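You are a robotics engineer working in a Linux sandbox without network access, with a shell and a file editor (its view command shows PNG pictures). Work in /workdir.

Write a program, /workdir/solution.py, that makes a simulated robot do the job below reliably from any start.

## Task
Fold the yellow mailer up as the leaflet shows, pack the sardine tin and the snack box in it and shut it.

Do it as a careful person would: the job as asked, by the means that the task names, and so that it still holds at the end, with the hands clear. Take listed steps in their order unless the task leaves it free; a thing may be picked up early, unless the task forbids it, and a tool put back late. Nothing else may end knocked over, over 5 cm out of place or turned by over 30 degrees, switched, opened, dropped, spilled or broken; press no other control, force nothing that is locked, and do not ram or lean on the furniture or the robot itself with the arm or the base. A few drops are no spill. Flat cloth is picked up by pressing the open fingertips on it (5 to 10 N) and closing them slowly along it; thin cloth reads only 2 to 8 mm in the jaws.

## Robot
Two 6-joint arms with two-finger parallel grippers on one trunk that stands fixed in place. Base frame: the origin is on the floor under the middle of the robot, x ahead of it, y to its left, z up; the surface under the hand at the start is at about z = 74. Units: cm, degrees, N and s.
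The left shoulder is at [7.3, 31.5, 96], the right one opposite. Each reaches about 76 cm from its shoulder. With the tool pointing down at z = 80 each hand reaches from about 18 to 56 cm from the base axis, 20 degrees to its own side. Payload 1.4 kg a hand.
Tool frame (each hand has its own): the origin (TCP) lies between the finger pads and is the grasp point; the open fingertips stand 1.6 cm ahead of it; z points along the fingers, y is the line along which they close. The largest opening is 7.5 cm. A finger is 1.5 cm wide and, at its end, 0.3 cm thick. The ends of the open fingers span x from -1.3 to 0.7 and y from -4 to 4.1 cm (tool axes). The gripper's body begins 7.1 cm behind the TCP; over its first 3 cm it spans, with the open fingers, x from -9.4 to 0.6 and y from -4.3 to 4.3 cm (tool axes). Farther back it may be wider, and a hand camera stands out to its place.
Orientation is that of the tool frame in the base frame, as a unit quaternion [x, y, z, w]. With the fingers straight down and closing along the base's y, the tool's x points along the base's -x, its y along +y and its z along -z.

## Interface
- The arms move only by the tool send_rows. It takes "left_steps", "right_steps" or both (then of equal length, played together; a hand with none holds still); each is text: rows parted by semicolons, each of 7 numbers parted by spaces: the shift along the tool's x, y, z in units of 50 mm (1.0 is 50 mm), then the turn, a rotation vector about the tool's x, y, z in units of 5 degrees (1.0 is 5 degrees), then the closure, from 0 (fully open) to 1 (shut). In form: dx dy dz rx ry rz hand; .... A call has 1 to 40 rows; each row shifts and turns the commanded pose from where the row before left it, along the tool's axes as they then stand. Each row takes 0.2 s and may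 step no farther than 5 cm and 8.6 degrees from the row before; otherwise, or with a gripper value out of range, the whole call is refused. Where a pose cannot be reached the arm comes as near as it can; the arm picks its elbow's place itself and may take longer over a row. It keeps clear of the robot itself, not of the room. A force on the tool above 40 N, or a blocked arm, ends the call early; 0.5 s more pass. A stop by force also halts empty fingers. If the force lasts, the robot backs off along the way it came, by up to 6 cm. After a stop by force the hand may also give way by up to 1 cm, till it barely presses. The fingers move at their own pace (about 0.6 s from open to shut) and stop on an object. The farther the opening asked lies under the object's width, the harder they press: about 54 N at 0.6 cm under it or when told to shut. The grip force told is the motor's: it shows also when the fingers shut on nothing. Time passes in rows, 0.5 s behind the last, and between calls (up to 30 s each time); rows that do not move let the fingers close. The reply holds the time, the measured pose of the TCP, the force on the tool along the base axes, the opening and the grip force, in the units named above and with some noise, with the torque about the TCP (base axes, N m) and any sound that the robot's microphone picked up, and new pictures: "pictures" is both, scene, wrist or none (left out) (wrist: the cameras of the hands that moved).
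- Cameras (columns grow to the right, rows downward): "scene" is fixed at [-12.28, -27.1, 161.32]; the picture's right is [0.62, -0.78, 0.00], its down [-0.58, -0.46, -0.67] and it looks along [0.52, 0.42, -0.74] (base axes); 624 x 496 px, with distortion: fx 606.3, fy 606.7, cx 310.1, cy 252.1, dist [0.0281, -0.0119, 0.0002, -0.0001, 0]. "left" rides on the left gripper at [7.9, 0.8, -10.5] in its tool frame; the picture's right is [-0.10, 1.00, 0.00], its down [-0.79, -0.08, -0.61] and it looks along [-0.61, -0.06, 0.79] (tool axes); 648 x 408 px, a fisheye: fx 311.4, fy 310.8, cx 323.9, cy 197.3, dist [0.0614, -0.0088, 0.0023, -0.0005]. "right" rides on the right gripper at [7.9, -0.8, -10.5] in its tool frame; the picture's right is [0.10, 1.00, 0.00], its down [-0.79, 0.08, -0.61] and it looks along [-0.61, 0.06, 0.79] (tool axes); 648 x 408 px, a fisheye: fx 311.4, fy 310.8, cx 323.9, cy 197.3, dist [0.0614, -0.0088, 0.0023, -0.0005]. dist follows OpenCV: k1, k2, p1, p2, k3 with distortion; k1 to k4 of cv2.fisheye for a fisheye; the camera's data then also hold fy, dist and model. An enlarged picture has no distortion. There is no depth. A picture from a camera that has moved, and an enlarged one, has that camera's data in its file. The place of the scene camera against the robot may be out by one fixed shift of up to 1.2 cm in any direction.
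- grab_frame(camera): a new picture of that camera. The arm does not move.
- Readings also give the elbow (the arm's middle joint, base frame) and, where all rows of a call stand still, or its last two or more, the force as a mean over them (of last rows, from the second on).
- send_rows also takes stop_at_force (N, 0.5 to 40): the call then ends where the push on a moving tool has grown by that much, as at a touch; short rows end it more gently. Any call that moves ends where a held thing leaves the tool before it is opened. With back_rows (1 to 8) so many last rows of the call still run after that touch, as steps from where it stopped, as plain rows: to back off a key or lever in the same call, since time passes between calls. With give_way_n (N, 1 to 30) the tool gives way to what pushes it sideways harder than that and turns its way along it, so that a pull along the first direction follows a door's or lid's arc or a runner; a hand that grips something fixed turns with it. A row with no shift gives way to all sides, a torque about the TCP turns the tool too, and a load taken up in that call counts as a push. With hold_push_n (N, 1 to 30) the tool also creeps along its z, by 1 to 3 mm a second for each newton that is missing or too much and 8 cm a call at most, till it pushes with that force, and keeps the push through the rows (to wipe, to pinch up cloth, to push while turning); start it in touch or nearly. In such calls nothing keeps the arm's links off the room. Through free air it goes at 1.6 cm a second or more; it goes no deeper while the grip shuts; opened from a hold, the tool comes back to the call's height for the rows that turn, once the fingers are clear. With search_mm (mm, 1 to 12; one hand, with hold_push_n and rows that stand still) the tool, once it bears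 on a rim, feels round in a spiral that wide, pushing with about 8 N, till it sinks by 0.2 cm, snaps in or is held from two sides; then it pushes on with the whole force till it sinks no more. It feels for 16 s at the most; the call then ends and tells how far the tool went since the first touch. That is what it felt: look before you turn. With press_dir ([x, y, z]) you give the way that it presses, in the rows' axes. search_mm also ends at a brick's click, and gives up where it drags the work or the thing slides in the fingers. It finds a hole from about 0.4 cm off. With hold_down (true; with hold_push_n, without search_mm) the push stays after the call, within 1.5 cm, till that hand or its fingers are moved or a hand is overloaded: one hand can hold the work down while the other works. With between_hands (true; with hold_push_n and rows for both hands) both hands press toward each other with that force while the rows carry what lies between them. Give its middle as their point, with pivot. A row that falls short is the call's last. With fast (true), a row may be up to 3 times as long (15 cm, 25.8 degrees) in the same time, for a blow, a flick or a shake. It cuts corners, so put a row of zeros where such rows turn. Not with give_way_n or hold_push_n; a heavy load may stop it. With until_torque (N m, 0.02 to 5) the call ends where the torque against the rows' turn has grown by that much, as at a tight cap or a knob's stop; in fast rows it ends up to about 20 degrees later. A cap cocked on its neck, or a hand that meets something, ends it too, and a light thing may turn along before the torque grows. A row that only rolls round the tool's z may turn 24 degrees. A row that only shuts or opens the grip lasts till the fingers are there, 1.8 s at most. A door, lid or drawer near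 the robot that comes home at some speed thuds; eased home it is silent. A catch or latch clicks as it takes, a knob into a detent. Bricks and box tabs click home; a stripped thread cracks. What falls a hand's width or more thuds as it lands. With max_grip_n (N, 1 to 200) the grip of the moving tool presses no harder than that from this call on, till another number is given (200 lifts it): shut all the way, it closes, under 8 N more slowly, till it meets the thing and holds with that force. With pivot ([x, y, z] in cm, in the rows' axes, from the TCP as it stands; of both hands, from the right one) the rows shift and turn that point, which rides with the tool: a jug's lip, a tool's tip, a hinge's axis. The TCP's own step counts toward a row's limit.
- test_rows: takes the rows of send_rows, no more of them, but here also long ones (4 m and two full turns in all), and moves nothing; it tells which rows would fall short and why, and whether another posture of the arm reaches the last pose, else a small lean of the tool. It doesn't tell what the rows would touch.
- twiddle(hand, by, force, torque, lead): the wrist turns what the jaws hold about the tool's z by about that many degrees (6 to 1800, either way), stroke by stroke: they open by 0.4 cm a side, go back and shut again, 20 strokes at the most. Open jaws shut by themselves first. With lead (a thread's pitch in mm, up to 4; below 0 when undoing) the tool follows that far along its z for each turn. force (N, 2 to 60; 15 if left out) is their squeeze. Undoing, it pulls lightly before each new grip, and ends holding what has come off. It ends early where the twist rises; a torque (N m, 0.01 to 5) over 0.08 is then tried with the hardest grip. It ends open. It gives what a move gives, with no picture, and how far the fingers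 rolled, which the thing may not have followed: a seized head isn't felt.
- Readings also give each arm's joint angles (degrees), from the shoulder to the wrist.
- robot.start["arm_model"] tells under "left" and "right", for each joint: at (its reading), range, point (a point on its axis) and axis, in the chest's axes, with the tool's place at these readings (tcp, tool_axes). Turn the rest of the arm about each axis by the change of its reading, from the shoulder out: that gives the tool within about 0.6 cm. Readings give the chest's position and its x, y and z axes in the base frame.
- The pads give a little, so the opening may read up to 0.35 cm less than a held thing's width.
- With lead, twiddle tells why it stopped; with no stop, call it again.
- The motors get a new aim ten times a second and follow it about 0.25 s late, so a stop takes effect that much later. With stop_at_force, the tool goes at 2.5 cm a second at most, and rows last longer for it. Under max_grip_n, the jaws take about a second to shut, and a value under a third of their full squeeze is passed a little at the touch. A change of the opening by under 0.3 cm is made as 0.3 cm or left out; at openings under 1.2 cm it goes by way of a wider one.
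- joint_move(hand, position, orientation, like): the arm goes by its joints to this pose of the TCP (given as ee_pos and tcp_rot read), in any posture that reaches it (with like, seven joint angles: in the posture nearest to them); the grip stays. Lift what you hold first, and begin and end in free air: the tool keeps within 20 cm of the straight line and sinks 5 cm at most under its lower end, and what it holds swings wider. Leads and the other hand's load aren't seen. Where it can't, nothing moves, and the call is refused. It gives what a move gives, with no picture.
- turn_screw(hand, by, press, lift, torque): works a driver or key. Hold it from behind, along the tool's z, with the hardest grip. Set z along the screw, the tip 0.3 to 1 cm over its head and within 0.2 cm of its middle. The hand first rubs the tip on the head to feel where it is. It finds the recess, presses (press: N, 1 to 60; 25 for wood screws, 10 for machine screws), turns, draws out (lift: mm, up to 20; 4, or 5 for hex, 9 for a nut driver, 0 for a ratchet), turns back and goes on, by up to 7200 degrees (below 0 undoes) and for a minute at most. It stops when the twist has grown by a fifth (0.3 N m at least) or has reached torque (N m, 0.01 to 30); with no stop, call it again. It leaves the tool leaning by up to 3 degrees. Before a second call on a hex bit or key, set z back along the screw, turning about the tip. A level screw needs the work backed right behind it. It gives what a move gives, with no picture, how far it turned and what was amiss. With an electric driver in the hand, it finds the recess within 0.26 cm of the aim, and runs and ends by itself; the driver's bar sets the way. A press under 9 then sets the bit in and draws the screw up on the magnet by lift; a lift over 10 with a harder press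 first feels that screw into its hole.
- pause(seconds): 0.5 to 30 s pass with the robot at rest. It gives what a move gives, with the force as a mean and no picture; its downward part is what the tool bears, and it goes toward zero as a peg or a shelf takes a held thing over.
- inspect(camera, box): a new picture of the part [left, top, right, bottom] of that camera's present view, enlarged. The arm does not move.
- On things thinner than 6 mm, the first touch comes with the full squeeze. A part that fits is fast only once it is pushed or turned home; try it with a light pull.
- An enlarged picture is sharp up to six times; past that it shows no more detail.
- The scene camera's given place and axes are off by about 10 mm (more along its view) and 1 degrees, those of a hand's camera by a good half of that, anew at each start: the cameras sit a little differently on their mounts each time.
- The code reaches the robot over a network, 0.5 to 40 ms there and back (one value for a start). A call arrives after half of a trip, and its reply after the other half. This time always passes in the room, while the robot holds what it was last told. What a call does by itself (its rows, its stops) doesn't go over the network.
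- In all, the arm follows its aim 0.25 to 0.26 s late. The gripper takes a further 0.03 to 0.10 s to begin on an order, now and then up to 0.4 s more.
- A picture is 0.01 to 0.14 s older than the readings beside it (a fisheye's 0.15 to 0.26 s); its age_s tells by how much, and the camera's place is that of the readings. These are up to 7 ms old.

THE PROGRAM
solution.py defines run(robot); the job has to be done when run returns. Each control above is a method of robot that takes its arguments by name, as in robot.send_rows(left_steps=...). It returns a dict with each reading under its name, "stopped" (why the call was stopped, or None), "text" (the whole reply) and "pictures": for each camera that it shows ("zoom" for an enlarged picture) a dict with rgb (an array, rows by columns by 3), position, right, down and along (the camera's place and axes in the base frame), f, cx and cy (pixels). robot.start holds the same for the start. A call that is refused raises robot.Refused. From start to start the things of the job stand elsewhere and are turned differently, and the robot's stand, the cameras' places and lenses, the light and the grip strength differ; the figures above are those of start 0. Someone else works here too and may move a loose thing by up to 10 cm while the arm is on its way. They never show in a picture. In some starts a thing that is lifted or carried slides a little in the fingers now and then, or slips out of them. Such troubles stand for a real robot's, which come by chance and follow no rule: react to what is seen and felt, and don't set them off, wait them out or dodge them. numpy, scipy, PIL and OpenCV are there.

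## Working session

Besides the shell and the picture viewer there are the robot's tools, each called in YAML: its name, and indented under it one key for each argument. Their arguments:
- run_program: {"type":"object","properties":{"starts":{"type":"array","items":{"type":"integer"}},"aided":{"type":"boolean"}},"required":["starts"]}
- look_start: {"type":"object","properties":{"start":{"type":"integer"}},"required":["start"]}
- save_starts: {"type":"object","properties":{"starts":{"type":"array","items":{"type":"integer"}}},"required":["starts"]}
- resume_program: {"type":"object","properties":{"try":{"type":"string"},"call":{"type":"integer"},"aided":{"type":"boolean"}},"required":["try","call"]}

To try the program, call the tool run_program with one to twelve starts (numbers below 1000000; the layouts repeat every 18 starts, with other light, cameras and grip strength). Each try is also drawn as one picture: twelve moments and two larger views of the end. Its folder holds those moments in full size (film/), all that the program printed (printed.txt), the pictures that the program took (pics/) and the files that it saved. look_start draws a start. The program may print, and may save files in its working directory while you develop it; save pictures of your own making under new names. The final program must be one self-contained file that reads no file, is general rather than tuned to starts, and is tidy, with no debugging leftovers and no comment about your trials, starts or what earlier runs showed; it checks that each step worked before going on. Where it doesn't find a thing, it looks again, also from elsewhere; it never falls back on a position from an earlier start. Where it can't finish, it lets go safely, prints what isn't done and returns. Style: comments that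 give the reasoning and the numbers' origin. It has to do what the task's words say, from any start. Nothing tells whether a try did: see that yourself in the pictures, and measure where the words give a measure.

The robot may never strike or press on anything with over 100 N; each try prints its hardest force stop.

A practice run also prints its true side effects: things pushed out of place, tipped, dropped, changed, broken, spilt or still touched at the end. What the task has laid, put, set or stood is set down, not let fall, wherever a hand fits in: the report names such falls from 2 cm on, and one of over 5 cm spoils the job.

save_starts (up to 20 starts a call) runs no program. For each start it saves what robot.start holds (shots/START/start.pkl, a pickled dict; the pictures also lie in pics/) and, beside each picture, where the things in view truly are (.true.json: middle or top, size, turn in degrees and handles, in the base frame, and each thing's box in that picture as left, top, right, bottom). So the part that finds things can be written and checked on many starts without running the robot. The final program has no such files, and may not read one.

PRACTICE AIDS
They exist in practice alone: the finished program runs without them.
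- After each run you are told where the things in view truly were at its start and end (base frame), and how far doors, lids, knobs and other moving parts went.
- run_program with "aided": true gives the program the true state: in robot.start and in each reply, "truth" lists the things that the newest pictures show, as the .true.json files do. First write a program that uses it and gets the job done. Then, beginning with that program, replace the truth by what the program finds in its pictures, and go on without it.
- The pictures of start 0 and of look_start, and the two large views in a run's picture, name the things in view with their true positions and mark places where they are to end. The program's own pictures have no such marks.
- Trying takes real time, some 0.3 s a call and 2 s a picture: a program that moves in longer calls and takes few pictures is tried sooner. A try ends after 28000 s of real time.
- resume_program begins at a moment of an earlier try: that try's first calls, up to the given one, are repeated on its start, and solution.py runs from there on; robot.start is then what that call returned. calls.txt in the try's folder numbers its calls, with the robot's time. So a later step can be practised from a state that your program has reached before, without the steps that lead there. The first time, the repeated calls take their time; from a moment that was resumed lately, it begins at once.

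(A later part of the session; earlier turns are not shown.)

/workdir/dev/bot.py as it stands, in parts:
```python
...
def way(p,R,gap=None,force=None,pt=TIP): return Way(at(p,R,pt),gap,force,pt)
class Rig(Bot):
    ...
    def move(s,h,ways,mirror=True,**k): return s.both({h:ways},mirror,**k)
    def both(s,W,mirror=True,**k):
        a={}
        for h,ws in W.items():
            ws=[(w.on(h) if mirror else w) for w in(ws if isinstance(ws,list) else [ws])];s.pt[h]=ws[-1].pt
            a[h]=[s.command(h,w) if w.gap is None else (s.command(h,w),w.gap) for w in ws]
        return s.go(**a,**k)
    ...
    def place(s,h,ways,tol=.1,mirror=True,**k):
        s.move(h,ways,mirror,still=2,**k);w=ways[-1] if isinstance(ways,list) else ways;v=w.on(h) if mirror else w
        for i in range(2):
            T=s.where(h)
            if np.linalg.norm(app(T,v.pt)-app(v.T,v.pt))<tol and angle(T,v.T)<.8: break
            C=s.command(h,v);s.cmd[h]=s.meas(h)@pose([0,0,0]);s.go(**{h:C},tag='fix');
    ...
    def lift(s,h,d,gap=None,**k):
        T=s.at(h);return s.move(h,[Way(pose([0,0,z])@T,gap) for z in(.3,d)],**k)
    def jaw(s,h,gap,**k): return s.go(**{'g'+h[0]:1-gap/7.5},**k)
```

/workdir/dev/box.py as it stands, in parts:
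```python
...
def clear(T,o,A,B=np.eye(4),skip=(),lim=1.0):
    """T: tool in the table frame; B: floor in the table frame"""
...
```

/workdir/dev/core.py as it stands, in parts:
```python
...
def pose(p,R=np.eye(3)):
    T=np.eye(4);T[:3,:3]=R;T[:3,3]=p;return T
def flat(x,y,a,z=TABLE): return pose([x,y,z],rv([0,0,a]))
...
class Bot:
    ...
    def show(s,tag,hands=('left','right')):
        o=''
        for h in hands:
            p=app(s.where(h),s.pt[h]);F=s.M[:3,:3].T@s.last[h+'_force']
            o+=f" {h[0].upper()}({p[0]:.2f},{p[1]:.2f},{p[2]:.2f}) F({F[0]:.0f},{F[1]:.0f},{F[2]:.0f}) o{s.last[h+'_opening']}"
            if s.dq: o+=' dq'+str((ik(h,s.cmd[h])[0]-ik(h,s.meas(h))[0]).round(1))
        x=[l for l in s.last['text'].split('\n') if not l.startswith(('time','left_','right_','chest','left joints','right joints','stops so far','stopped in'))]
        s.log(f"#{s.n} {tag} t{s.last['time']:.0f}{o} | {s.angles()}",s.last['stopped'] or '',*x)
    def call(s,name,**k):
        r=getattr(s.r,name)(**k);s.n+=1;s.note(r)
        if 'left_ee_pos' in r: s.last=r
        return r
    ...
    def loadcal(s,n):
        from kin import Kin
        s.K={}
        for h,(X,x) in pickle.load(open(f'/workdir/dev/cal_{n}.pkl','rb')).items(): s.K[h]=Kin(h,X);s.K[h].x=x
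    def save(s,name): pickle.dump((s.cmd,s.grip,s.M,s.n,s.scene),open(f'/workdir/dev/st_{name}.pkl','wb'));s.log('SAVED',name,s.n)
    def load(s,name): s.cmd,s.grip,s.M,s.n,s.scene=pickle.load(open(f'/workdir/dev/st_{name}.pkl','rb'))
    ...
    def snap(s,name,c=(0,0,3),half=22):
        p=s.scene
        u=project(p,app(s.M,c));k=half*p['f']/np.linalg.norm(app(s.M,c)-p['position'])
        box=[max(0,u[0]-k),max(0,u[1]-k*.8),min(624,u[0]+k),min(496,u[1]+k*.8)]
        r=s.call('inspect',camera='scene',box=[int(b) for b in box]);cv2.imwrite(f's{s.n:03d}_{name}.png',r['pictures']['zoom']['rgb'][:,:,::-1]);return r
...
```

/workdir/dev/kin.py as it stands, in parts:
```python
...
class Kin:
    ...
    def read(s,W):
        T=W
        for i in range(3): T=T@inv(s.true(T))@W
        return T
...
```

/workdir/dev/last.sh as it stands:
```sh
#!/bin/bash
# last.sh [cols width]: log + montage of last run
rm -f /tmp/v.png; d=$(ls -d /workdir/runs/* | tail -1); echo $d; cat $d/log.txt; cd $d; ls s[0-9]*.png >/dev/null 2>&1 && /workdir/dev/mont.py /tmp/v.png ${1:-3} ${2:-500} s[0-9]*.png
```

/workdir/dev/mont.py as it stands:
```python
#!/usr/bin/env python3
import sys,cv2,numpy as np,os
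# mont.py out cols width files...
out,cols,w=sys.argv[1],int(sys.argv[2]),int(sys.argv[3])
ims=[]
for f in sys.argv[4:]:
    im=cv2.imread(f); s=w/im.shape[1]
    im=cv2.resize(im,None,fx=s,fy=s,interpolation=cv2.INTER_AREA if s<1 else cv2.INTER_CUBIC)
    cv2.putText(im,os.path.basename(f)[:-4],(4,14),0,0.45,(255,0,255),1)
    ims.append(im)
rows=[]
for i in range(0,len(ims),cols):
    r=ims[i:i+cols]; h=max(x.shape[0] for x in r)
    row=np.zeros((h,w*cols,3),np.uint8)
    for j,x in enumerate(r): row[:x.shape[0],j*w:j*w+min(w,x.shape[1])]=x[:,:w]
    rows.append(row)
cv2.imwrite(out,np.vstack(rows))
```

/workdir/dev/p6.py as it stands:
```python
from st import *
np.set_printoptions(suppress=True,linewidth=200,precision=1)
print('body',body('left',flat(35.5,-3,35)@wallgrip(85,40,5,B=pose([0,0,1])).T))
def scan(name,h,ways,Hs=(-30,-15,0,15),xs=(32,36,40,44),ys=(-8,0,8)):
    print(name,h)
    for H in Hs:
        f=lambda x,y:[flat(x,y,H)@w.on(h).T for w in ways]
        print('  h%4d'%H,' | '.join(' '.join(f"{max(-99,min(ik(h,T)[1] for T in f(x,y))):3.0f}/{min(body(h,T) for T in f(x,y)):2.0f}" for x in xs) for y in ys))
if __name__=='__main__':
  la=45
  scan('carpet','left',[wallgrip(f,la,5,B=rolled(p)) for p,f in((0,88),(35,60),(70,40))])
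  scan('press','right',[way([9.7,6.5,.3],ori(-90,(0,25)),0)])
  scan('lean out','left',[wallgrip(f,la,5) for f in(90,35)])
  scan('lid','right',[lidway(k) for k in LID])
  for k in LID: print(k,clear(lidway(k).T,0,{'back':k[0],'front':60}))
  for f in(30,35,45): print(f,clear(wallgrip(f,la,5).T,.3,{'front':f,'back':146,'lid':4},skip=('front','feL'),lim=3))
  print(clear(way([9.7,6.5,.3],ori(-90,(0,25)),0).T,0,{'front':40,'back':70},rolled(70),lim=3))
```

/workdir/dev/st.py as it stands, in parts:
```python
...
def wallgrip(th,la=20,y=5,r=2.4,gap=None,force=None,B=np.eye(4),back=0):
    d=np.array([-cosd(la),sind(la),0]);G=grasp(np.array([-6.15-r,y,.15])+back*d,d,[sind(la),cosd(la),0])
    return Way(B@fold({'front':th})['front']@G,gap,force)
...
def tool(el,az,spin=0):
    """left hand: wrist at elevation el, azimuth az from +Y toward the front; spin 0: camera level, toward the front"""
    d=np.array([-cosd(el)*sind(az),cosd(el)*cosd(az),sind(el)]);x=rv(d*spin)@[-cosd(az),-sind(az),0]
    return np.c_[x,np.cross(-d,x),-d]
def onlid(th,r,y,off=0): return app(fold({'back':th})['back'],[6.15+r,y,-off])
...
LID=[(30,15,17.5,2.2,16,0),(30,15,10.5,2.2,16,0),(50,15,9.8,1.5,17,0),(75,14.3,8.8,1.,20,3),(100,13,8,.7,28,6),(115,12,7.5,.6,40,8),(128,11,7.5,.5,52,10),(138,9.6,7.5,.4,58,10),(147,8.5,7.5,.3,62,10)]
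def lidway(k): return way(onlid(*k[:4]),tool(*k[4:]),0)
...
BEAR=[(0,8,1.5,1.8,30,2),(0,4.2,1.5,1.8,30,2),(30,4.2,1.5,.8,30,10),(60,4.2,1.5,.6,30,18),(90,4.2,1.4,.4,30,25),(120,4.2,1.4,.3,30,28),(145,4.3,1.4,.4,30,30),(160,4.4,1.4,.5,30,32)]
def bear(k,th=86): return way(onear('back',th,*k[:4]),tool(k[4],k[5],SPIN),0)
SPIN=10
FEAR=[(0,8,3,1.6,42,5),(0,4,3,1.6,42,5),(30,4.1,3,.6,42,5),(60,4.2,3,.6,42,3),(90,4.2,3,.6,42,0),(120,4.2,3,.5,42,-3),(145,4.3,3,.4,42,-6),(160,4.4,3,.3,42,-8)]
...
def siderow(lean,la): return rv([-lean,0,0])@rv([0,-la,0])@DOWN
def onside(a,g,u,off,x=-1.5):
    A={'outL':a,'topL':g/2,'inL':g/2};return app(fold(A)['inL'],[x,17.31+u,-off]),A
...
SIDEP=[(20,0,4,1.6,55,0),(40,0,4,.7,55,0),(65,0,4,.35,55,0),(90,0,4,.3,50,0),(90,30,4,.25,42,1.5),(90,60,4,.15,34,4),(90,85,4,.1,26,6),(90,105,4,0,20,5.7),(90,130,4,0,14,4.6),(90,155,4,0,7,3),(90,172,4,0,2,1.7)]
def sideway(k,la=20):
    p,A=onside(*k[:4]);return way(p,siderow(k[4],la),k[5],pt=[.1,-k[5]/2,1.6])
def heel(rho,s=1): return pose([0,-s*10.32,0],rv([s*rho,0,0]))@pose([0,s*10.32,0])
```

View /tmp/v.png

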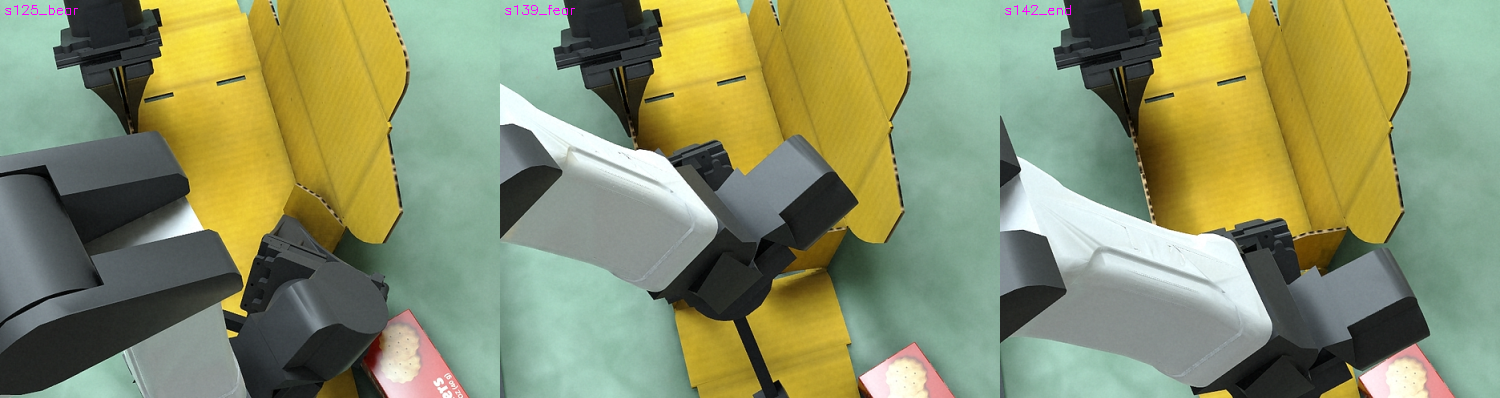

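```bash
cd /workdir/dev
python3 - <<'E'
import re
s=open('st.py').read()
s=re.sub(r'SIDEP=\[.*\]\n','SIDEP=[(20,0,4,1.6,55,0),(40,0,4,.7,55,0),(65,0,4,.35,55,0),(90,0,4,.3,50,3),(90,30,4,.25,42,6),(90,60,4,.15,34,6.5),(90,85,4,.1,26,6.5),(90,105,4,0,20,6),(90,130,4,0,14,4.8),(90,155,4,0,7,3.1),(90,172,4,0,2,1.8)]\n',s)
open('st.py','w').write(s)
E
cat > p9.py <<'E'
from p6 import *
W={'back':80,'front':90}
for k in SIDEP: w=sideway(k);print(k,app(w.T,w.pt).round(1),app(w.T,w.pt*[1,-1,1]).round(1),clear(w.T,k[5],dict(W,feL=90,beL=90,**onside(*k[:4])[1]),lim=.9))
for p in([-1.5,27,1.2],[-1.5,21.5,1.2]):
  print(clear(way(p,siderow(58,20),0).T,0,dict(W,feL=90,beL=90),heel(8),lim=2))
E
python3 p9.py
cat > exp.py <<'E'
from st import *
def run(robot):
    b=Rig(robot);b.load('g');b.loadcal(15);h='left';g='right';la=42
    G=lambda th,**k:wallgrip(th,la,5,**k)
    b.move(g,[way([-1,24,10],tool(42,0,-90),0),way([-1.5,28,8],siderow(58,20),0)],tag='near')
    b.move(h,G(90,B=heel(8,-1)),tag='heel',step=1,turn=3)
    b.place(g,way([-1.5,27,1.2],siderow(58,20),0),tag='low');b.move(g,way([-1.5,21.5,1.2],siderow(58,20),0),tag='under');b.snap('under',(0,-10,5),20)
    b.both({g:sideway(SIDEP[0]),h:G(90)},tag='s20',step=1,turn=3)
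    for k in SIDEP[1:]:
        b.move(g,sideway(k),step=1.5,tag=f's{k[0]}/{k[1]}')
        if k[1] in(60,130): b.snap('side',(0,-5,5),20)
    b.save('h')
    b.jaw(g,.6,max_grip_n=20,still=4,tag='close');b.snap('close',(0,-5,5),20)
    b.jaw(g,3,still=3,tag='open');b.lift(g,8,tag='up');b.move(g,way([-1,24,14],tool(42,0,-90),0));b.snap('end',(0,-5,5),20)
E

```

```text
body 15.949760237694093
(20, 0, 4, 1.6, 55, 0) [-1.5 21.2  2.3] [-1.5 21.2  2.3] {'inL': '0.4@-h3x0'}
(40, 0, 4, 0.7, 55, 0) [-1.5 19.3  6.6] [-1.5 19.3  6.6] {'inL': '0.3@-h2x1'}
(65, 0, 4, 0.35, 55, 0) [-1.5 15.4  9.9] [-1.5 15.4  9.9] {'inL': '0.0@-h0x1'}
(90, 0, 4, 0.3, 50, 3) [-1.5 10.8 11.1] [-1.5 12.7  8.8] {'inL': '0.0@-h0x1'}
(90, 30, 4, 0.25, 42, 6) [-1.5  8.5 10.8] [-1.5 12.9  6.8] {'inL': '0.0@-h0x1'}
(90, 60, 4, 0.15, 34, 6.5) [-1.5  6.7  9.3] [-1.5 12.1  5.7] {'inL': '0.0@-h0x1'}
(90, 85, 4, 0.1, 26, 6.5) [-1.5  5.9  7.6] [-1.5 11.7  4.7] {'inL': '0.0@-h0x1'}
(90, 105, 4, 0, 20, 6) [-1.5  5.9  6. ] [-1.5 11.5  3.9] {'inL': '0.0@-h0x0'}
(90, 130, 4, 0, 14, 4.8) [-1.5  6.5  4.3] [-1.5 11.2  3.1] {'outL': '0.7@+h0x1', 'inL': '0.0@-h0x0'}
(90, 155, 4, 0, 7, 3.1) [-1.5  7.8  3. ] [-1.5 10.9  2.7] {'feL': '0.7@+h0x1', 'outL': '0.4@+h0x1', 'inL': '0.0@-h0x0'}
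(90, 172, 4, 0, 2, 1.8) [-1.5  8.9  2.6] [-1.5 10.7  2.5] {'feL': '0.6@+h0x1', 'outL': '0.3@+h0x1', 'topL': '0.5@+h4x-2', 'inL': '0.0@-h0x0'}
{'table': '0.9@+h0x1'}
{'table': '0.9@+h0x1', 'inL': '1.0@-h4x1'}
```

resume_program:
  try: "039_start15"
  call: 141
  aided: true

```text
start 15: the program ran to its end; ended at 278 s after 25 calls; force stops 0; side effects: mailer front is still touched; picture: runs/040_start15/film.png
truly, at the start (base frame, cm): yellow mailer middle [41.2, 0.2, 74.1], turned -81.0 degrees; sardine tin middle [54.1, 31.5, 75.0], turned -29.0 degrees; yellow mailer inside top [41.6, 0.2, 74.3], turned -81.0 degrees; snack box middle [59.5, -28.3, 75.0], turned 142.0 degrees; saltine stack middle [50.2, 48.2, 78.3], turned -83.0 degrees; tomato paste can middle [50.2, 57.0, 78.3], turned -83.0 degrees; saltine stack middle [59.0, 57.0, 78.3], turned -97.0 degrees; salsa jar middle [59.0, 48.2, 78.0], turned -97.0 degrees; drying sachet pack middle [54.2, -51.0, 79.2], turned -83.0 degrees; storage caddy middle [56.2, 74.5, 77.0], turned -90.0 degrees; yellow mailer left inner wall middle [38.1, 20.4, 74.1], turned to 0.0 degrees (shut 90.0, open 0.0); tomato paste can middle [67.8, 48.2, 78.3], turned -97.0 degrees; salsa jar middle [67.8, 57.0, 78.0], turned -83.0 degrees; yellow mailer right inner wall middle [44.4, -20.0, 74.1], turned to 0.0 degrees (shut 90.0, open 0.0); yellow mailer left wall top middle [38.6, 17.0, 74.1], turned to 0.0 degrees (shut 90.0, open 0.0); yellow mailer right front ear middle [34.1, -13.8, 74.1], turned to -0.0 degrees (shut 90.0, open 0.0)
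truly, at the end (base frame, cm): yellow mailer middle [39.3, -0.8, 74.4], turned -90.0 degrees; sardine tin middle [54.1, 31.5, 75.0], turned -29.0 degrees; yellow mailer inside top [39.7, -0.8, 74.6], turned -90.0 degrees; snack box middle [49.8, -24.4, 75.0], turned 108.0 degrees; yellow mailer front wall middle [33.1, -0.7, 77.6], turned to 88.5 degrees (shut 90.0, open 0.0); yellow mailer left front ear middle [33.2, 12.0, 77.2], turned to 0.0 degrees (shut 90.0, open 0.0); yellow mailer left outer wall middle [39.4, 12.7, 74.2], turned to 1.4 degrees (shut 90.0, open 0.0); yellow mailer left wall top middle [39.4, 16.2, 74.2], turned to 1.2 degrees (shut 90.0, open 0.0); yellow mailer right wall top middle [39.3, -15.1, 80.0], turned to 27.7 degrees (shut 90.0, open 0.0); yellow mailer right inner wall middle [39.3, -12.8, 82.3], turned to 61.5 degrees (shut 90.0, open 0.0); yellow mailer back wall middle [46.3, -0.8, 77.5], turned to 75.1 degrees (shut 90.0, open 0.0); yellow mailer left back ear middle [46.4, 11.9, 77.0], turned to -1.2 degrees (shut 90.0, open 0.0); yellow mailer left inner wall middle [39.4, 19.6, 74.3], turned to -0.0 degrees (shut 90.0, open 0.0); yellow mailer right lid wing middle [48.6, -12.1, 86.6], turned to 1.4 degrees (shut 90.0, open 0.0); yellow mailer right front ear middle [35.8, -10.8, 77.8], turned to 88.4 degrees (shut 90.0, open 0.0); yellow mailer right outer wall middle [39.3, -13.1, 77.2], turned to 50.5 degrees (shut 90.0, open 0.0)
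truly, parts that move: yellow mailer left inner wall turns from 90 (shut) to 0 (open) degrees: 0 at the start, 0 to 0 on the way, -0 at the end; yellow mailer right inner wall turns from 90 (shut) to 0 (open) degrees: 0 at the start, 0 to 112 on the way, 61.5 at the end; yellow mailer left wall top turns from 90 (shut) to 0 (open) degrees: 0 at the start, 0 to 1.6 on the way, 1.2 at the end; yellow mailer right front ear turns from 90 (shut) to 0 (open) degrees: -0 at the start, -0 to 155.2 on the way, 88.4 at the end; yellow mailer front wall turns from 90 (shut) to 0 (open) degrees: 88.9 at the start, 88.5 to 90.6 on the way, 88.5 at the end; yellow mailer left front ear turns from 90 (shut) to 0 (open) degrees: 0 at the start, 0 to 0 on the way, 0 at the end; yellow mailer right lid wing turns from 90 (shut) to 0 (open) degrees: 1.4 at the start, 1.4 to 1.4 on the way, 1.4 at the end; yellow mailer left outer wall turns from 90 (shut) to 0 (open) degrees: 0 at the start, 0 to 2.2 on the way, 1.4 at the end
```

```bash
cd /workdir; dev/last.sh 3 500 | cut -c1-260
```

```text
/workdir/runs/040_start15
#142 near t254 R(-1.56,-27.82,7.99) F(0,1,1) o0.0 | BW=73 FW=90 LBE=-1 RFE=88 M=[39.4, 0.2, 74.2],1,t0 
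#143 heel t255 L(-6.01,5.23,3.15) F(-0,-4,5) o0.22 | BW=73 FW=89 LBE=-1 LOW=2 LWT=2 RFE=88 M=[39.4, 0.2, 75.0],1,t4 
#144 low t256 R(-1.40,-27.00,1.41) F(0,0,0) o0.0 | BW=73 FW=89 LBE=-1 LOW=2 LWT=2 RFE=88 M=[39.3, 0.2, 75.0],1,t4 
#145 fix t257 R(-1.49,-27.02,1.11) F(-2,3,3) o0.0 | BW=73 FW=89 LBE=-1 LOW=2 LWT=2 RFE=88 M=[39.3, 0.2, 75.0],1,t4 
#146 under t258 R(-1.40,-21.60,0.81) F(1,-2,-2) o0.0 | BW=73 FW=89 LBE=-1 LOW=2 LWT=2 RBE=90 RFE=88 ROW=2 M=[39.3, 0.3, 75.0],1,t4 
#148 s20 t259 L(-6.05,4.41,2.92) F(-0,5,4) o0.22 R(-1.37,-21.70,1.74) F(0,-1,-2) o0.0 | BW=73 FW=89 LBE=-1 LWT=1 RBE=90 RFE=88 RIW=6 ROW=10 RWT=7 M=[39.5, 0.0, 74.3],1,t1 
#149 s40/0 t260 R(-1.35,-19.60,6.06) F(1,-2,-2) o0.0 | BW=73 FW=89 LBE=-1 LWT=1 RBE=90 RFE=88 RIW=10 RWING=1 ROW=27 RWT=10 M=[39.5, -0.1, 74.3],1,t1 
#150 s65/0 t262 R(-1.37,-15.88,9.25) F(3,-2,-3) o0.0 | BW=73 FW=89 LBE=-1 LWT=1 RBE=90 RFE=88 RIW=6 RWING=1 ROW=57 RWT=7 M=[39.5, -0.1, 74.3],1,t1 
#151 s90/0 t263 R(-1.37,-10.94,10.72) F(-0,-1,-4) o3.01 | BW=73 FW=89 LBE=-1 LWT=1 RBE=90 RFE=89 RIW=6 RWING=1 ROW=86 RWT=7 M=[39.5, -0.1, 74.3],1,t1 
#152 s90/30 t264 R(-1.24,-8.77,10.68) F(-0,-3,2) o6.01 | BW=73 FW=89 LBE=-1 LWT=1 RBE=92 RFE=90 RIW=13 RWING=1 ROW=90 RWT=17 M=[39.5, -0.1, 74.3],1,t1 
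#153 s90/60 t265 R(-1.22,-6.95,9.32) F(-2,-3,2) o6.54 | BW=73 FW=89 LBE=-1 LWT=1 RBE=96 RFE=90 RIW=14 RWING=1 ROW=90 RWT=45 M=[39.5, -0.1, 74.3],1,t1 
#155 s90/85 t266 R(-1.18,-6.08,7.86) F(-3,-3,3) o6.54 | BW=74 FW=89 LBE=-1 LWT=1 RBE=99 RFE=90 RIW=23 RWING=1 ROW=90 RWT=58 M=[39.5, -0.1, 74.2],1,t1 
#156 s90/105 t267 R(-1.04,-5.64,6.82) F(-1,-2,4) o6.04 | BW=74 FW=89 LBE=-1 LWT=1 RBE=98 RFE=90 RIW=44 RWING=1 ROW=90 RWT=52 M=[39.5, -0.1, 74.2],1,t1 
#157 s90/130 t268 R(-0.84,-6.11,5.22) F(-0,-1,4) o4.77 | BW=74 FW=89 LBE=-1 LWT=1 RBE=94 RFE=90 RIW=81 RWING=1 ROW=90 RWT=37 M=[39.5, -0.1, 74.2],1,t0 
#159 s90/155 t269 R(-0.84,-7.38,4.52) F(-1,-4,9) o3.38 | BW=74 FW=89 LBE=-1 LWT=1 RBE=89 RFE=90 RIW=106 RWING=1 ROW=89 RWT=27 M=[39.6, 0.0, 74.1],1,t0 
#160 s90/172 t270 R(-0.87,-8.09,4.22) F(-2,-3,10) o3.01 | BW=74 FW=89 LBE=-1 LWT=1 RBE=89 RFE=90 RIW=112 RWING=1 ROW=90 RWT=26 M=[39.6, 0.0, 74.1],1,t0 
SAVED h 160
#161 close t272 R(-0.90,-8.06,4.29) F(-3,-4,10) o3.22 | BW=75 FW=89 LBE=-1 LWT=1 RBE=89 RFE=90 RIW=108 RWING=1 ROW=89 RWT=28 M=[39.6, 0.0, 74.1],1,t0 
#163 open t273 R(-0.88,-8.12,4.27) F(-4,-2,9) o3.16 | BW=76 FW=89 LBE=-1 LWT=1 RBE=89 RFE=90 RIW=109 RWING=1 ROW=89 RWT=29 M=[39.6, 0.0, 74.1],1,t0 
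#164 up t275 R(-0.62,-9.13,11.20) F(-0,-0,-0) o2.94 | BW=75 FW=88 LOW=2 LWT=1 RBE=89 RFE=88 RIW=62 RWING=1 ROW=50 RWT=28 M=[39.3, -0.8, 74.5],0,t2 stopped in row 4 (right hand): the held thing left the tool; the commanded pose is now the measured one
#165  t278 R(-1.10,-23.87,13.96) F(-4,2,-0) o0.0 | BW=75 FW=88 LBE=-1 LOW=1 LWT=1 RFE=88 RIW=62 RWING=1 ROW=50 RWT=28 M=[39.3, -0.8, 74.4],0,t1 
```

View /tmp/v.png

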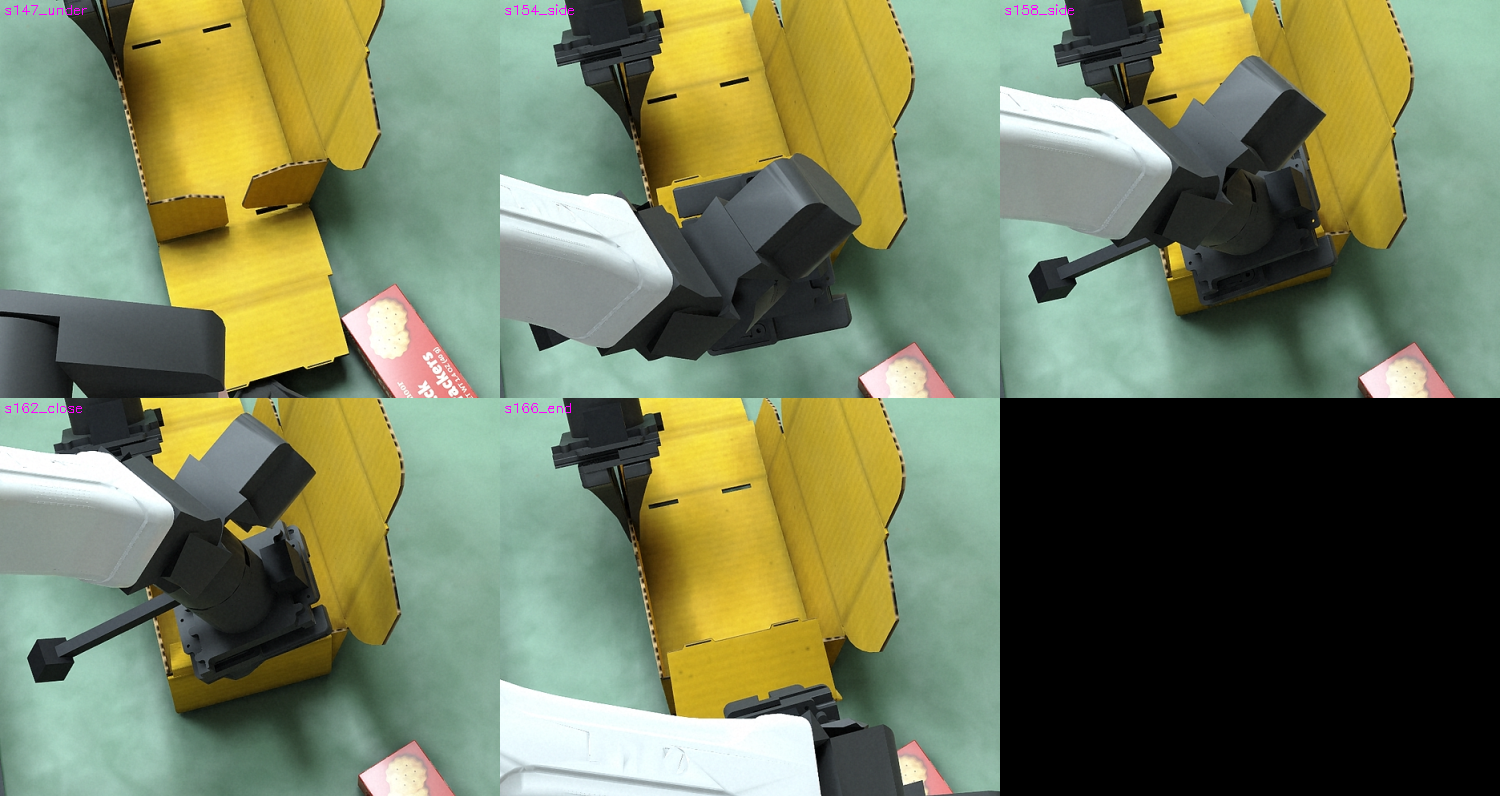

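```bash
cd /workdir/dev
cat > p9.py <<'E'
from p6 import *
k=dict(Hs=(-30,-22,-15,-5),xs=(38,41,44,47),ys=(-3,2,7))
for la,y in((42,5),(50,7)):
  for f in(46,35,30):
    w=wallgrip(f,la,y)
    print(la,y,f,[(bw,clear(w.T,.3,{'front':f,'back':bw,'lid':5},skip=('front','feL'),lim=1.)) for bw in(142,150,156)])
scan('lean35','left',[wallgrip(35,42,5)],**k)
scan('lid','right',[lidway(q) for q in LID]+[way(onlid(157,7.5,7.5,0),tool(66,10),0)],**k)
print(clear(way(onlid(155,7.5,7.5,0),tool(62,10),0).T,0,{'back':155,'front':35},lim=2))
E
python3 p9.py
```

```text
body 15.949760237694093
42 5 46 [(142, {'tuck': '0.1@bh9x-9'}), (150, {'lid': '0.2@+h7x-1', 'tuck': '0.0@+h5x-6', 'wingL': '0.4@+h7x-0'}), (156, {'lid': '0.0@+h4x-4', 'tuck': '0.0@+h5x-6', 'wingL': '0.2@+h5x1'})]
42 5 35 [(142, {'table': '1.0@-h0x1'}), (150, {'table': '1.0@-h0x1', 'tuck': '0.0@bh9x-5'}), (156, {'table': '1.0@-h0x1', 'lid': '0.0@+h6x-1', 'tuck': '0.0@+h5x-6', 'wingL': '0.2@+h6x0'})]
42 5 30 [(142, {'table': '0.8@-h0x1'}), (150, {'table': '0.8@-h0x1', 'tuck': '0.7@bh9x-7'}), (156, {'table': '0.8@-h0x1', 'lid': '0.6@+h6x-0', 'tuck': '0.0@+h6x-8', 'wingL': '0.8@+h6x1'})]
50 7 46 [(142, {'table': '0.9@ch12x10', 'tuck': '0.3@bh9x-8'}), (150, {'table': '0.9@ch12x10', 'lid': '0.5@+h6x-3', 'tuck': '0.0@+h5x-6', 'wingL': '0.7@+h6x-1'}), (156, {'table': '0.9@ch12x10', 'lid': '0.0@+h4x-4', 'tuck': '0.0@+h5x-6', 'wingL': '0.0@+h5x-1'})]
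50 7 35 [(142, {'table': '0.3@ch12x10'}), (150, {'table': '0.3@ch12x10', 'tuck': '0.7@+h7x-9'}), (156, {'table': '0.3@ch12x10', 'lid': '0.6@+h5x-2', 'tuck': '0.0@+h5x-6', 'wingL': '0.4@+h6x1'})]
50 7 30 [(142, {'table': '0.1@ch12x10'}), (150, {'table': '0.1@ch12x10'}), (156, {'table': '0.1@ch12x10', 'tuck': '0.0@+h6x-8', 'wingL': '1.0@+h6x1'})]
lean35 left
  h -30  11/17  21/20  20/23  18/26 |  13/18  11/21   9/24   7/27 |  -9/19  -9/22  -9/25  -9/29
  h -22  -5/14   5/17  14/20  21/23 |  -5/14   7/17  17/20  22/23 |   7/14  12/18  11/21  10/24
  h -15 -12/12  -3/15   5/18  12/21 | -20/12  -8/14   3/17  12/20 | -21/11  -5/14   7/17  17/20
  h  -5 -11/10  -6/13   0/15   6/18 | -27/10 -17/12  -8/15   1/17 | -42/ 8 -26/11 -13/14  -2/17
lid right
  h -30  15/20  16/23  17/26  17/29 |  19/20  20/23  20/26  21/29 |  24/20  25/23  25/26  26/29
  h -22  14/21  14/24  15/27  15/30 |  16/21  17/24  17/27  17/30 |  20/21  20/24  21/27  21/30
  h -15  14/23  14/26  -7/29 -33/32 |  15/23  15/26  15/29  -4/32 |  17/23  17/26  18/29   8/32
  h  -5 -36/25 -63/28 -91/31 -99/34 |  -7/25 -35/28 -64/31 -93/34 |  15/25 -12/28 -41/31 -71/34
{'back': '0.7@+h0x-0', 'lid': '0.0@+h0x-0', 'beL': '2.0@+h1x-1', 'wingL': '1.0@+h1x1'}
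```

```bash
cd /workdir/dev; cat >> st.py <<'E'
BEAR=[(0,8,2,1.8,30,2),(0,4.2,2,1.8,30,2),(30,4.2,2.4,.6,30,10),(60,4.2,2.8,.4,30,18),(90,4.2,2.8,.3,30,25),(120,4.2,2.2,.3,30,28),(145,4.3,1.3,.4,30,30),(160,4.4,.5,.5,30,32)]
E
cat > exp.py <<'E'
from st import *
def run(robot):
    b=Rig(robot);b.load('d');b.loadcal(15);h='left';g='right';la=42
    G=lambda th,**k:wallgrip(th,la,5,**k)
    b.M=flat(41.5,2,-27);b.move(h,G(88,B=pose([0,0,.3])),tag='carry',step=2,turn=5);b.place(h,G(100),tag='down')
    b.move(g,[way(onlid(28,15,20,-6),tool(25,5),0)],tag='near')
    b.place(g,lidway(LID[0]),tag='l0');b.move(g,lidway(LID[1]),step=1.5,tag='l1')
    for k,f in zip(LID[2:-1],(105,105,90,75,55,40)): b.both({g:lidway(k),h:G(f)},step=1.5,tag=f'l{k[0]}')
    b.both({g:lidway((146,7.5,7.5,.3,62,10)),h:G(32)},step=1.5,tag='l146')
    b.move(g,way(onlid(156,6.3,7.5,0),tool(64,10),0,[-2,0,-6]),tag='push',step=1)
    b.snap('156',(0,0,5),25)
    for i in range(2): b.call('pause',seconds=10);b.show('held',(g,))
    for k,f in zip(LID[8:2:-1],(35,42,55,72,85,90)): b.both({g:lidway(k),h:G(f)},step=1.5,tag=f'l{k[0]}')
    b.move(g,way(onlid(72,14,20,1.5),tool(25,5),0),tag='off');b.place(h,G(90),tag='hold');b.save('f2')
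    b.move(g,way([10,26,14],tool(35,5)),tag='away')
    b.M=flat(39,0,0);b.move(h,G(90,B=pose([0,0,.3])),tag='carry',step=1,turn=3);b.place(h,G(90),tag='down');b.box()
    b.move(g,[way([9,22,8],tool(30,2,10),0)],tag='near')
    b.place(g,bear(BEAR[0],88),tag='b0');b.save('f3')
    for k in BEAR[1:]: b.move(g,bear(k,88),step=1.5,tag=f'b{k[0]}')
    b.snap('bear',(0,-5,5),20)
    b.call('pause',seconds=3);b.show('held',(g,))
    b.move(g,[bear((*k[:2],1.2,*k[3:]),88) for k in BEAR[-2:3:-1]]+[way([0,14,4],tool(30,20,10),0)],tag='back',step=2)
E

```

```text
(no output)
```

resume_program:
  try: "036_start15"
  call: 78
  aided: true

```text
start 15: the program ran to its end; ended at 208 s after 49 calls; force stops 0; side effects: mailer front is still touched; picture: runs/041_start15/film.png
truly, at the start (base frame, cm): yellow mailer middle [41.2, 0.2, 74.1], turned -81.0 degrees; sardine tin middle [54.1, 31.5, 75.0], turned -29.0 degrees; yellow mailer inside top [41.6, 0.2, 74.3], turned -81.0 degrees; snack box middle [59.5, -28.3, 75.0], turned 142.0 degrees; saltine stack middle [50.2, 48.2, 78.3], turned -83.0 degrees; tomato paste can middle [50.2, 57.0, 78.3], turned -83.0 degrees; saltine stack middle [59.0, 57.0, 78.3], turned -97.0 degrees; salsa jar middle [59.0, 48.2, 78.0], turned -97.0 degrees; drying sachet pack middle [54.2, -51.0, 79.2], turned -83.0 degrees; storage caddy middle [56.2, 74.5, 77.0], turned -90.0 degrees; yellow mailer left inner wall middle [38.1, 20.4, 74.1], turned to 0.0 degrees (shut 90.0, open 0.0); tomato paste can middle [67.8, 48.2, 78.3], turned -97.0 degrees; salsa jar middle [67.8, 57.0, 78.0], turned -83.0 degrees; yellow mailer right inner wall middle [44.4, -20.0, 74.1], turned to 0.0 degrees (shut 90.0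, open 0.0); yellow mailer left wall top middle [38.6, 17.0, 74.1], turned to 0.0 degrees (shut 90.0, open 0.0); yellow mailer right front ear middle [34.1, -13.8, 74.1], turned to -0.0 degrees (shut 90.0, open 0.0)
truly, at the end (base frame, cm): yellow mailer middle [39.7, 0.1, 74.2], turned -89.0 degrees; sardine tin middle [54.1, 31.5, 75.0], turned -29.0 degrees; yellow mailer inside top [40.1, 0.1, 74.3], turned -89.0 degrees; snack box middle [51.4, -25.2, 75.0], turned 130.0 degrees; yellow mailer right outer wall middle [39.9, -13.4, 74.2], turned to -0.0 degrees (shut 90.0, open 0.0); yellow mailer right wall top middle [39.9, -16.8, 74.2], turned to -0.0 degrees (shut 90.0, open 0.0); yellow mailer right front ear middle [33.7, -12.7, 77.2], turned to 0.0 degrees (shut 90.0, open 0.0); yellow mailer front wall middle [33.5, 0.0, 77.3], turned to 88.9 degrees (shut 90.0, open 0.0); yellow mailer right inner wall middle [40.0, -20.3, 74.2], turned to 0.1 degrees (shut 90.0, open 0.0); yellow mailer left front ear middle [33.3, 12.8, 77.2], turned to 0.2 degrees (shut 90.0, open 0.0); yellow mailer right back ear middle [44.4, -10.5, 77.9], turned to 75.4 degrees (shut 90.0, open 0.0); yellow mailer left outer wall middle [39.5, 13.6, 74.2], turned to 0.2 degrees (shut 90.0, open 0.0); yellow mailer left wall top middle [39.4, 17.1, 74.2], turned to 0.0 degrees (shut 90.0, open 0.0); yellow mailer right lid wing middle [49.9, -11.2, 85.9], turned to 3.4 degrees (shut 90.0, open 0.0); yellow mailer back wall middle [46.8, 0.3, 77.2], turned to 71.4 degrees (shut 90.0, open 0.0); yellow mailer left back ear middle [46.9, 13.0, 76.9], turned to -6.8 degrees (shut 90.0, open 0.0)
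truly, parts that move: yellow mailer left inner wall turns from 90 (shut) to 0 (open) degrees: 0 at the start, 0 to 0 on the way, -0 at the end; yellow mailer right inner wall turns from 90 (shut) to 0 (open) degrees: 0 at the start, 0 to 0.1 on the way, 0.1 at the end; yellow mailer left wall top turns from 90 (shut) to 0 (open) degrees: 0 at the start, 0 to 0 on the way, 0 at the end; yellow mailer right front ear turns from 90 (shut) to 0 (open) degrees: -0 at the start, -0 to -0 on the way, 0 at the end; yellow mailer front wall turns from 90 (shut) to 0 (open) degrees: 87.9 at the start, 29.5 to 111 on the way, 88.9 at the end; yellow mailer left front ear turns from 90 (shut) to 0 (open) degrees: 0 at the start, 0 to 0.2 on the way, 0.2 at the end; yellow mailer left outer wall turns from 90 (shut) to 0 (open) degrees: 0.2 at the start, 0 to 2.2 on the way, 0.2 at the end; yellow mailer right back ear turns from 90 (shut) to 0 (open) degrees: 0.6 at the start, -18 to 132.8 on the way, 75.4 at the end
```

```bash
cd /workdir; dev/last.sh 3 500 | cut -c1-200 | grep -v fix
```

```text
/workdir/runs/041_start15
#79 carry t131 L(-6.92,4.76,2.67) F(-4,-2,2) o0.22 | BW=26 FW=89 M=[40.7, 2.0, 74.1],-27,t0 
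#80 down t132 L(-6.24,4.90,2.66) F(-2,-1,3) o0.22 | BW=26 FW=101 M=[41.1, 2.1, 74.2],-27,t0 
#83 near t138 R(16.31,-19.91,12.11) F(4,-1,-1) o0.0 | BW=26 FW=101 M=[41.1, 2.1, 74.1],-27,t0 
#84 l0 t139 R(20.05,-17.65,5.46) F(-1,-1,1) o0.0 | BW=26 FW=101 L=-1 M=[41.1, 2.1, 74.1],-27,t0 
#87 l1 t142 R(21.00,-11.06,5.66) F(-3,-4,5) o0.0 | BW=26 FW=101 L=-1 M=[41.5, 2.4, 74.1],-25,t0 
#88 l50 t144 L(-5.94,5.28,2.58) F(-3,2,2) o0.22 R(17.34,-10.00,9.99) F(2,-0,-4) o0.0 | BW=44 FW=106 L=3 RWING=7 M=[41.6, 2.7, 74.2],-25,t0 
#89 l75 t145 L(-5.95,5.28,2.57) F(-1,1,3) o0.22 R(11.80,-9.18,13.27) F(2,-2,-4) o0.0 | BW=59 FW=111 L=6 RWING=16 M=[41.5, 2.7, 74.7],-25,t5 
#90 l100 t147 L(-6.64,5.26,2.66) F(-1,1,5) o0.22 R(6.10,-7.95,13.57) F(3,-0,-1) o0.0 | BW=72 FW=106 LOW=2 L=7 RWING=9 M=[41.1, 2.7, 75.7],-26,t15 
#91 l115 t148 L(-7.31,5.21,2.54) F(-1,2,8) o0.22 R(3.08,-7.38,11.86) F(3,-2,-3) o0.0 | BW=95 FW=89 LOW=2 L=6 RWING=4 ROW=1 M=[41.1, 2.6, 75.4],-26,t12 
#92 l128 t149 L(-6.82,4.91,2.29) F(-0,1,5) o0.22 R(0.86,-6.93,10.24) F(3,0,2) o0.0 | BW=115 FW=67 LOW=2 L=5 RWING=4 ROW=1 M=[41.8, 1.6, 75.6],-28,t14 
#93 l138 t150 L(-7.22,4.87,1.82) F(1,2,2) o0.22 R(0.14,-6.67,8.07) F(-0,-3,2) o0.0 | BW=130 FW=46 LOW=1 L=5 RWING=4 M=[41.9, 1.5, 75.1],-28,t9 
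#94 l146 t151 L(-7.52,4.93,1.51) F(-0,1,6) o0.22 R(1.26,-6.19,6.22) F(-0,-2,3) o0.0 | BW=135 FW=34 L=4 RBE=-1 RWING=4 M=[41.9, 1.5, 74.7],-28,t5 
#95 push t153 R(1.98,-6.27,4.33) F(3,0,9) o0.0 | BW=140 FW=30 L=2 RBE=-7 RWING=4 M=[41.7, 1.5, 74.1],-28,t0 
#97 held t163 R(1.74,-6.26,4.12) F(3,0,9) o0.0 | BW=143 FW=30 L=2 RBE=-16 RWING=4 M=[41.7, 1.5, 74.1],-28,t0 
#98 held t174 R(1.70,-6.30,4.06) F(3,1,7) o0.0 | BW=144 FW=30 L=2 RBE=-18 RWING=4 M=[41.7, 1.5, 74.1],-28,t0 
#99 l147 t175 L(-7.81,4.54,1.78) F(-2,-2,-1) o0.22 R(0.66,-6.85,5.91) F(2,2,-0) o0.0 | BW=139 FW=42 L=2 RBE=-12 RWING=4 M=[41.0, 1.3, 75.3],-30,t10 
#100 l138 t176 L(-7.51,4.47,1.93) F(-2,0,2) o0.22 R(-0.38,-6.99,7.41) F(5,5,-2) o0.0 | BW=134 FW=45 LOW=1 L=2 RBE=-7 RWING=4 M=[41.3, 1.2, 74.8],-30,t6 
#101 l128 t177 L(-6.67,4.66,2.36) F(1,1,-1) o0.22 R(0.16,-7.40,9.54) F(3,4,-1) o0.0 | BW=127 FW=52 L=2 RBE=-7 RWING=4 M=[41.9, 1.2, 74.2],-29,t0 
#102 l115 t178 L(-5.71,4.83,2.64) F(-5,-1,4) o0.22 R(1.99,-7.45,11.41) F(1,-0,-1) o0.0 | BW=116 FW=68 L=2 RBE=-7 RWING=4 M=[42.3, 1.2, 74.2],-29,t0 
#103 l100 t180 L(-5.23,4.84,2.70) F(-6,-1,4) o0.22 R(4.84,-7.93,13.36) F(3,3,-1) o0.0 | BW=102 FW=82 LBE=-7 L=2 RBE=-7 RWING=4 M=[42.3, 1.3, 74.2],-28,t0 
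#104 l75 t181 L(-5.02,4.93,2.75) F(-2,-1,4) o0.22 R(10.86,-8.83,13.82) F(-2,0,2) o0.0 | BW=84 FW=87 LBE=-7 L=1 RBE=-7 RWING=4 M=[42.4, 1.3, 74.2],-28,t0 
#105 off t182 R(11.77,-19.96,12.59) F(-1,1,-2) o0.0 | BW=84 FW=87 LBE=-7 L=1 RBE=-7 RWING=4 M=[42.4, 1.3, 74.2],-28,t0 
#106 hold t184 L(-5.01,4.91,2.75) F(-1,-0,4) o0.22 | BW=84 FW=87 LBE=-7 L=1 RBE=-7 RWING=4 M=[42.4, 1.3, 74.2],-28,t0 
SAVED f2 108
#109 away t186 R(9.85,-25.88,13.82) F(-3,2,1) o0.0 | BW=84 FW=88 LBE=-7 L=1 RBE=-7 RWING=4 M=[42.4, 1.4, 74.1],-27,t0 
#110 carry t189 L(-5.72,5.15,2.76) F(5,-1,3) o0.22 | BW=78 FW=89 LBE=-7 RWING=3 M=[39.6, 0.1, 74.2],0,t0 
#111 down t190 L(-5.76,5.17,2.71) F(1,1,4) o0.22 | BW=78 FW=89 LBE=-7 RWING=3 M=[39.6, 0.1, 74.1],0,t0 
#114 near t193 R(8.99,-22.04,8.04) F(-9,3,1) o0.0 | BW=78 FW=89 LBE=-7 RBE=-7 RWING=3 M=[39.7, 0.1, 74.2],1,t0 
#115 b0 t194 R(8.61,-18.04,2.62) F(1,-2,2) o0.0 | BW=78 FW=89 LBE=-7 RBE=-7 RWING=3 M=[39.7, 0.1, 74.2],1,t0 
SAVED f3 117
#118 b0 t197 R(8.24,-14.29,2.42) F(-4,1,5) o0.0 | BW=78 FW=89 LBE=-7 RBE=-7 RWING=3 M=[39.7, 0.1, 74.2],1,t0 
#119 b30 t198 R(4.93,-13.90,2.52) F(4,-0,-0) o0.0 | BW=85 FW=89 LBE=-7 RBE=24 RWING=3 M=[39.5, 0.0, 74.2],0,t0 
#120 b60 t199 R(2.59,-12.81,2.47) F(5,-1,-2) o0.0 | BW=85 FW=89 LBE=-7 RBE=57 RWING=3 M=[39.5, 0.0, 74.2],0,t0 
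#121 b90 t200 R(1.08,-10.57,2.25) F(1,-2,2) o0.0 | BW=85 FW=89 LBE=-7 RBE=88 RWING=3 M=[39.6, 0.0, 74.2],0,t0 
#122 b120 t201 R(1.29,-8.32,1.99) F(1,-3,2) o0.0 | BW=82 FW=89 LBE=-7 RBE=112 RWING=3 M=[39.6, 0.0, 74.2],0,t0 
#123 b145 t202 R(1.93,-6.89,0.84) F(-2,-1,3) o0.0 | BW=81 FW=89 LBE=-7 RBE=126 RWING=3 M=[39.6, 0.1, 74.2],0,t0 
#124 b160 t202 R(2.99,-6.09,0.70) F(-4,-4,6) o0.0 | BW=72 FW=89 RBE=133 RWING=3 M=[39.7, 0.2, 74.1],1,t0 
#126 held t206 R(2.99,-6.09,0.71) F(-4,-2,5) o0.0 | BW=72 FW=89 RBE=133 RWING=3 M=[39.7, 0.2, 74.1],1,t0 
#127 back t208 R(-0.98,-13.81,3.32) F(0,2,-2) o0.0 | BW=71 FW=89 LBE=-7 RBE=75 RWING=3 M=[39.7, 0.1, 74.2],1,t0 
```

```bash
cd /workdir/dev
cat > exp.py <<'E'
from st import *
def run(robot):
    b=Rig(robot);b.load('g');b.loadcal(15);h='left';g='right';la=42
    G=lambda th,**k:wallgrip(th,la,5,**k)
    R=tool(24,0,0)
    b.move(g,[way([-1,20,7],tool(42,0,-60),0),way([4,21,6],R,0),way([9.5,18,3.5],R,0),way([9.5,8.5,3.5],R,0)],tag='behind')
    for x in(7.2,6.6,6.1): b.move(g,way([x,8.5,3.5],R,0,[-3,0,0]),tag=f'push{x}',step=1,still=3)
    b.call('pause',seconds=5);b.show('held',(g,))
    b.move(g,[way([9,8.5,3.5],R,0),way([9,18,3.5],R,0)],tag='off',step=1.5)
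    b.move(g,[way([5,24,8],R,0),way([-1.5,28,8],siderow(58,20),0)],tag='near')
    b.move(h,G(90,B=heel(12,-1)),tag='heel',step=1,turn=2)
    b.place(g,way([-1.5,27,1.2],siderow(58,20),0),tag='low');b.move(g,way([-1.5,21.5,1.2],siderow(58,20),0),tag='under')
    b.both({g:sideway(SIDEP[0]),h:G(90)},tag='s20',step=1,turn=2)
    for k in SIDEP[1:]:
        b.move(g,sideway(k),step=1.5,tag=f's{k[0]}/{k[1]}')
    b.save('h')
    b.jaw(g,.3,still=4,tag='close');b.snap('close',(0,-5,5),20)
    b.jaw(g,3,still=3,tag='open');b.lift(g,8,tag='up');b.move(g,way([-1,24,14],tool(42,0,-90),0));b.snap('end',(0,-5,5),20)
E

```

```text
(no output)
```

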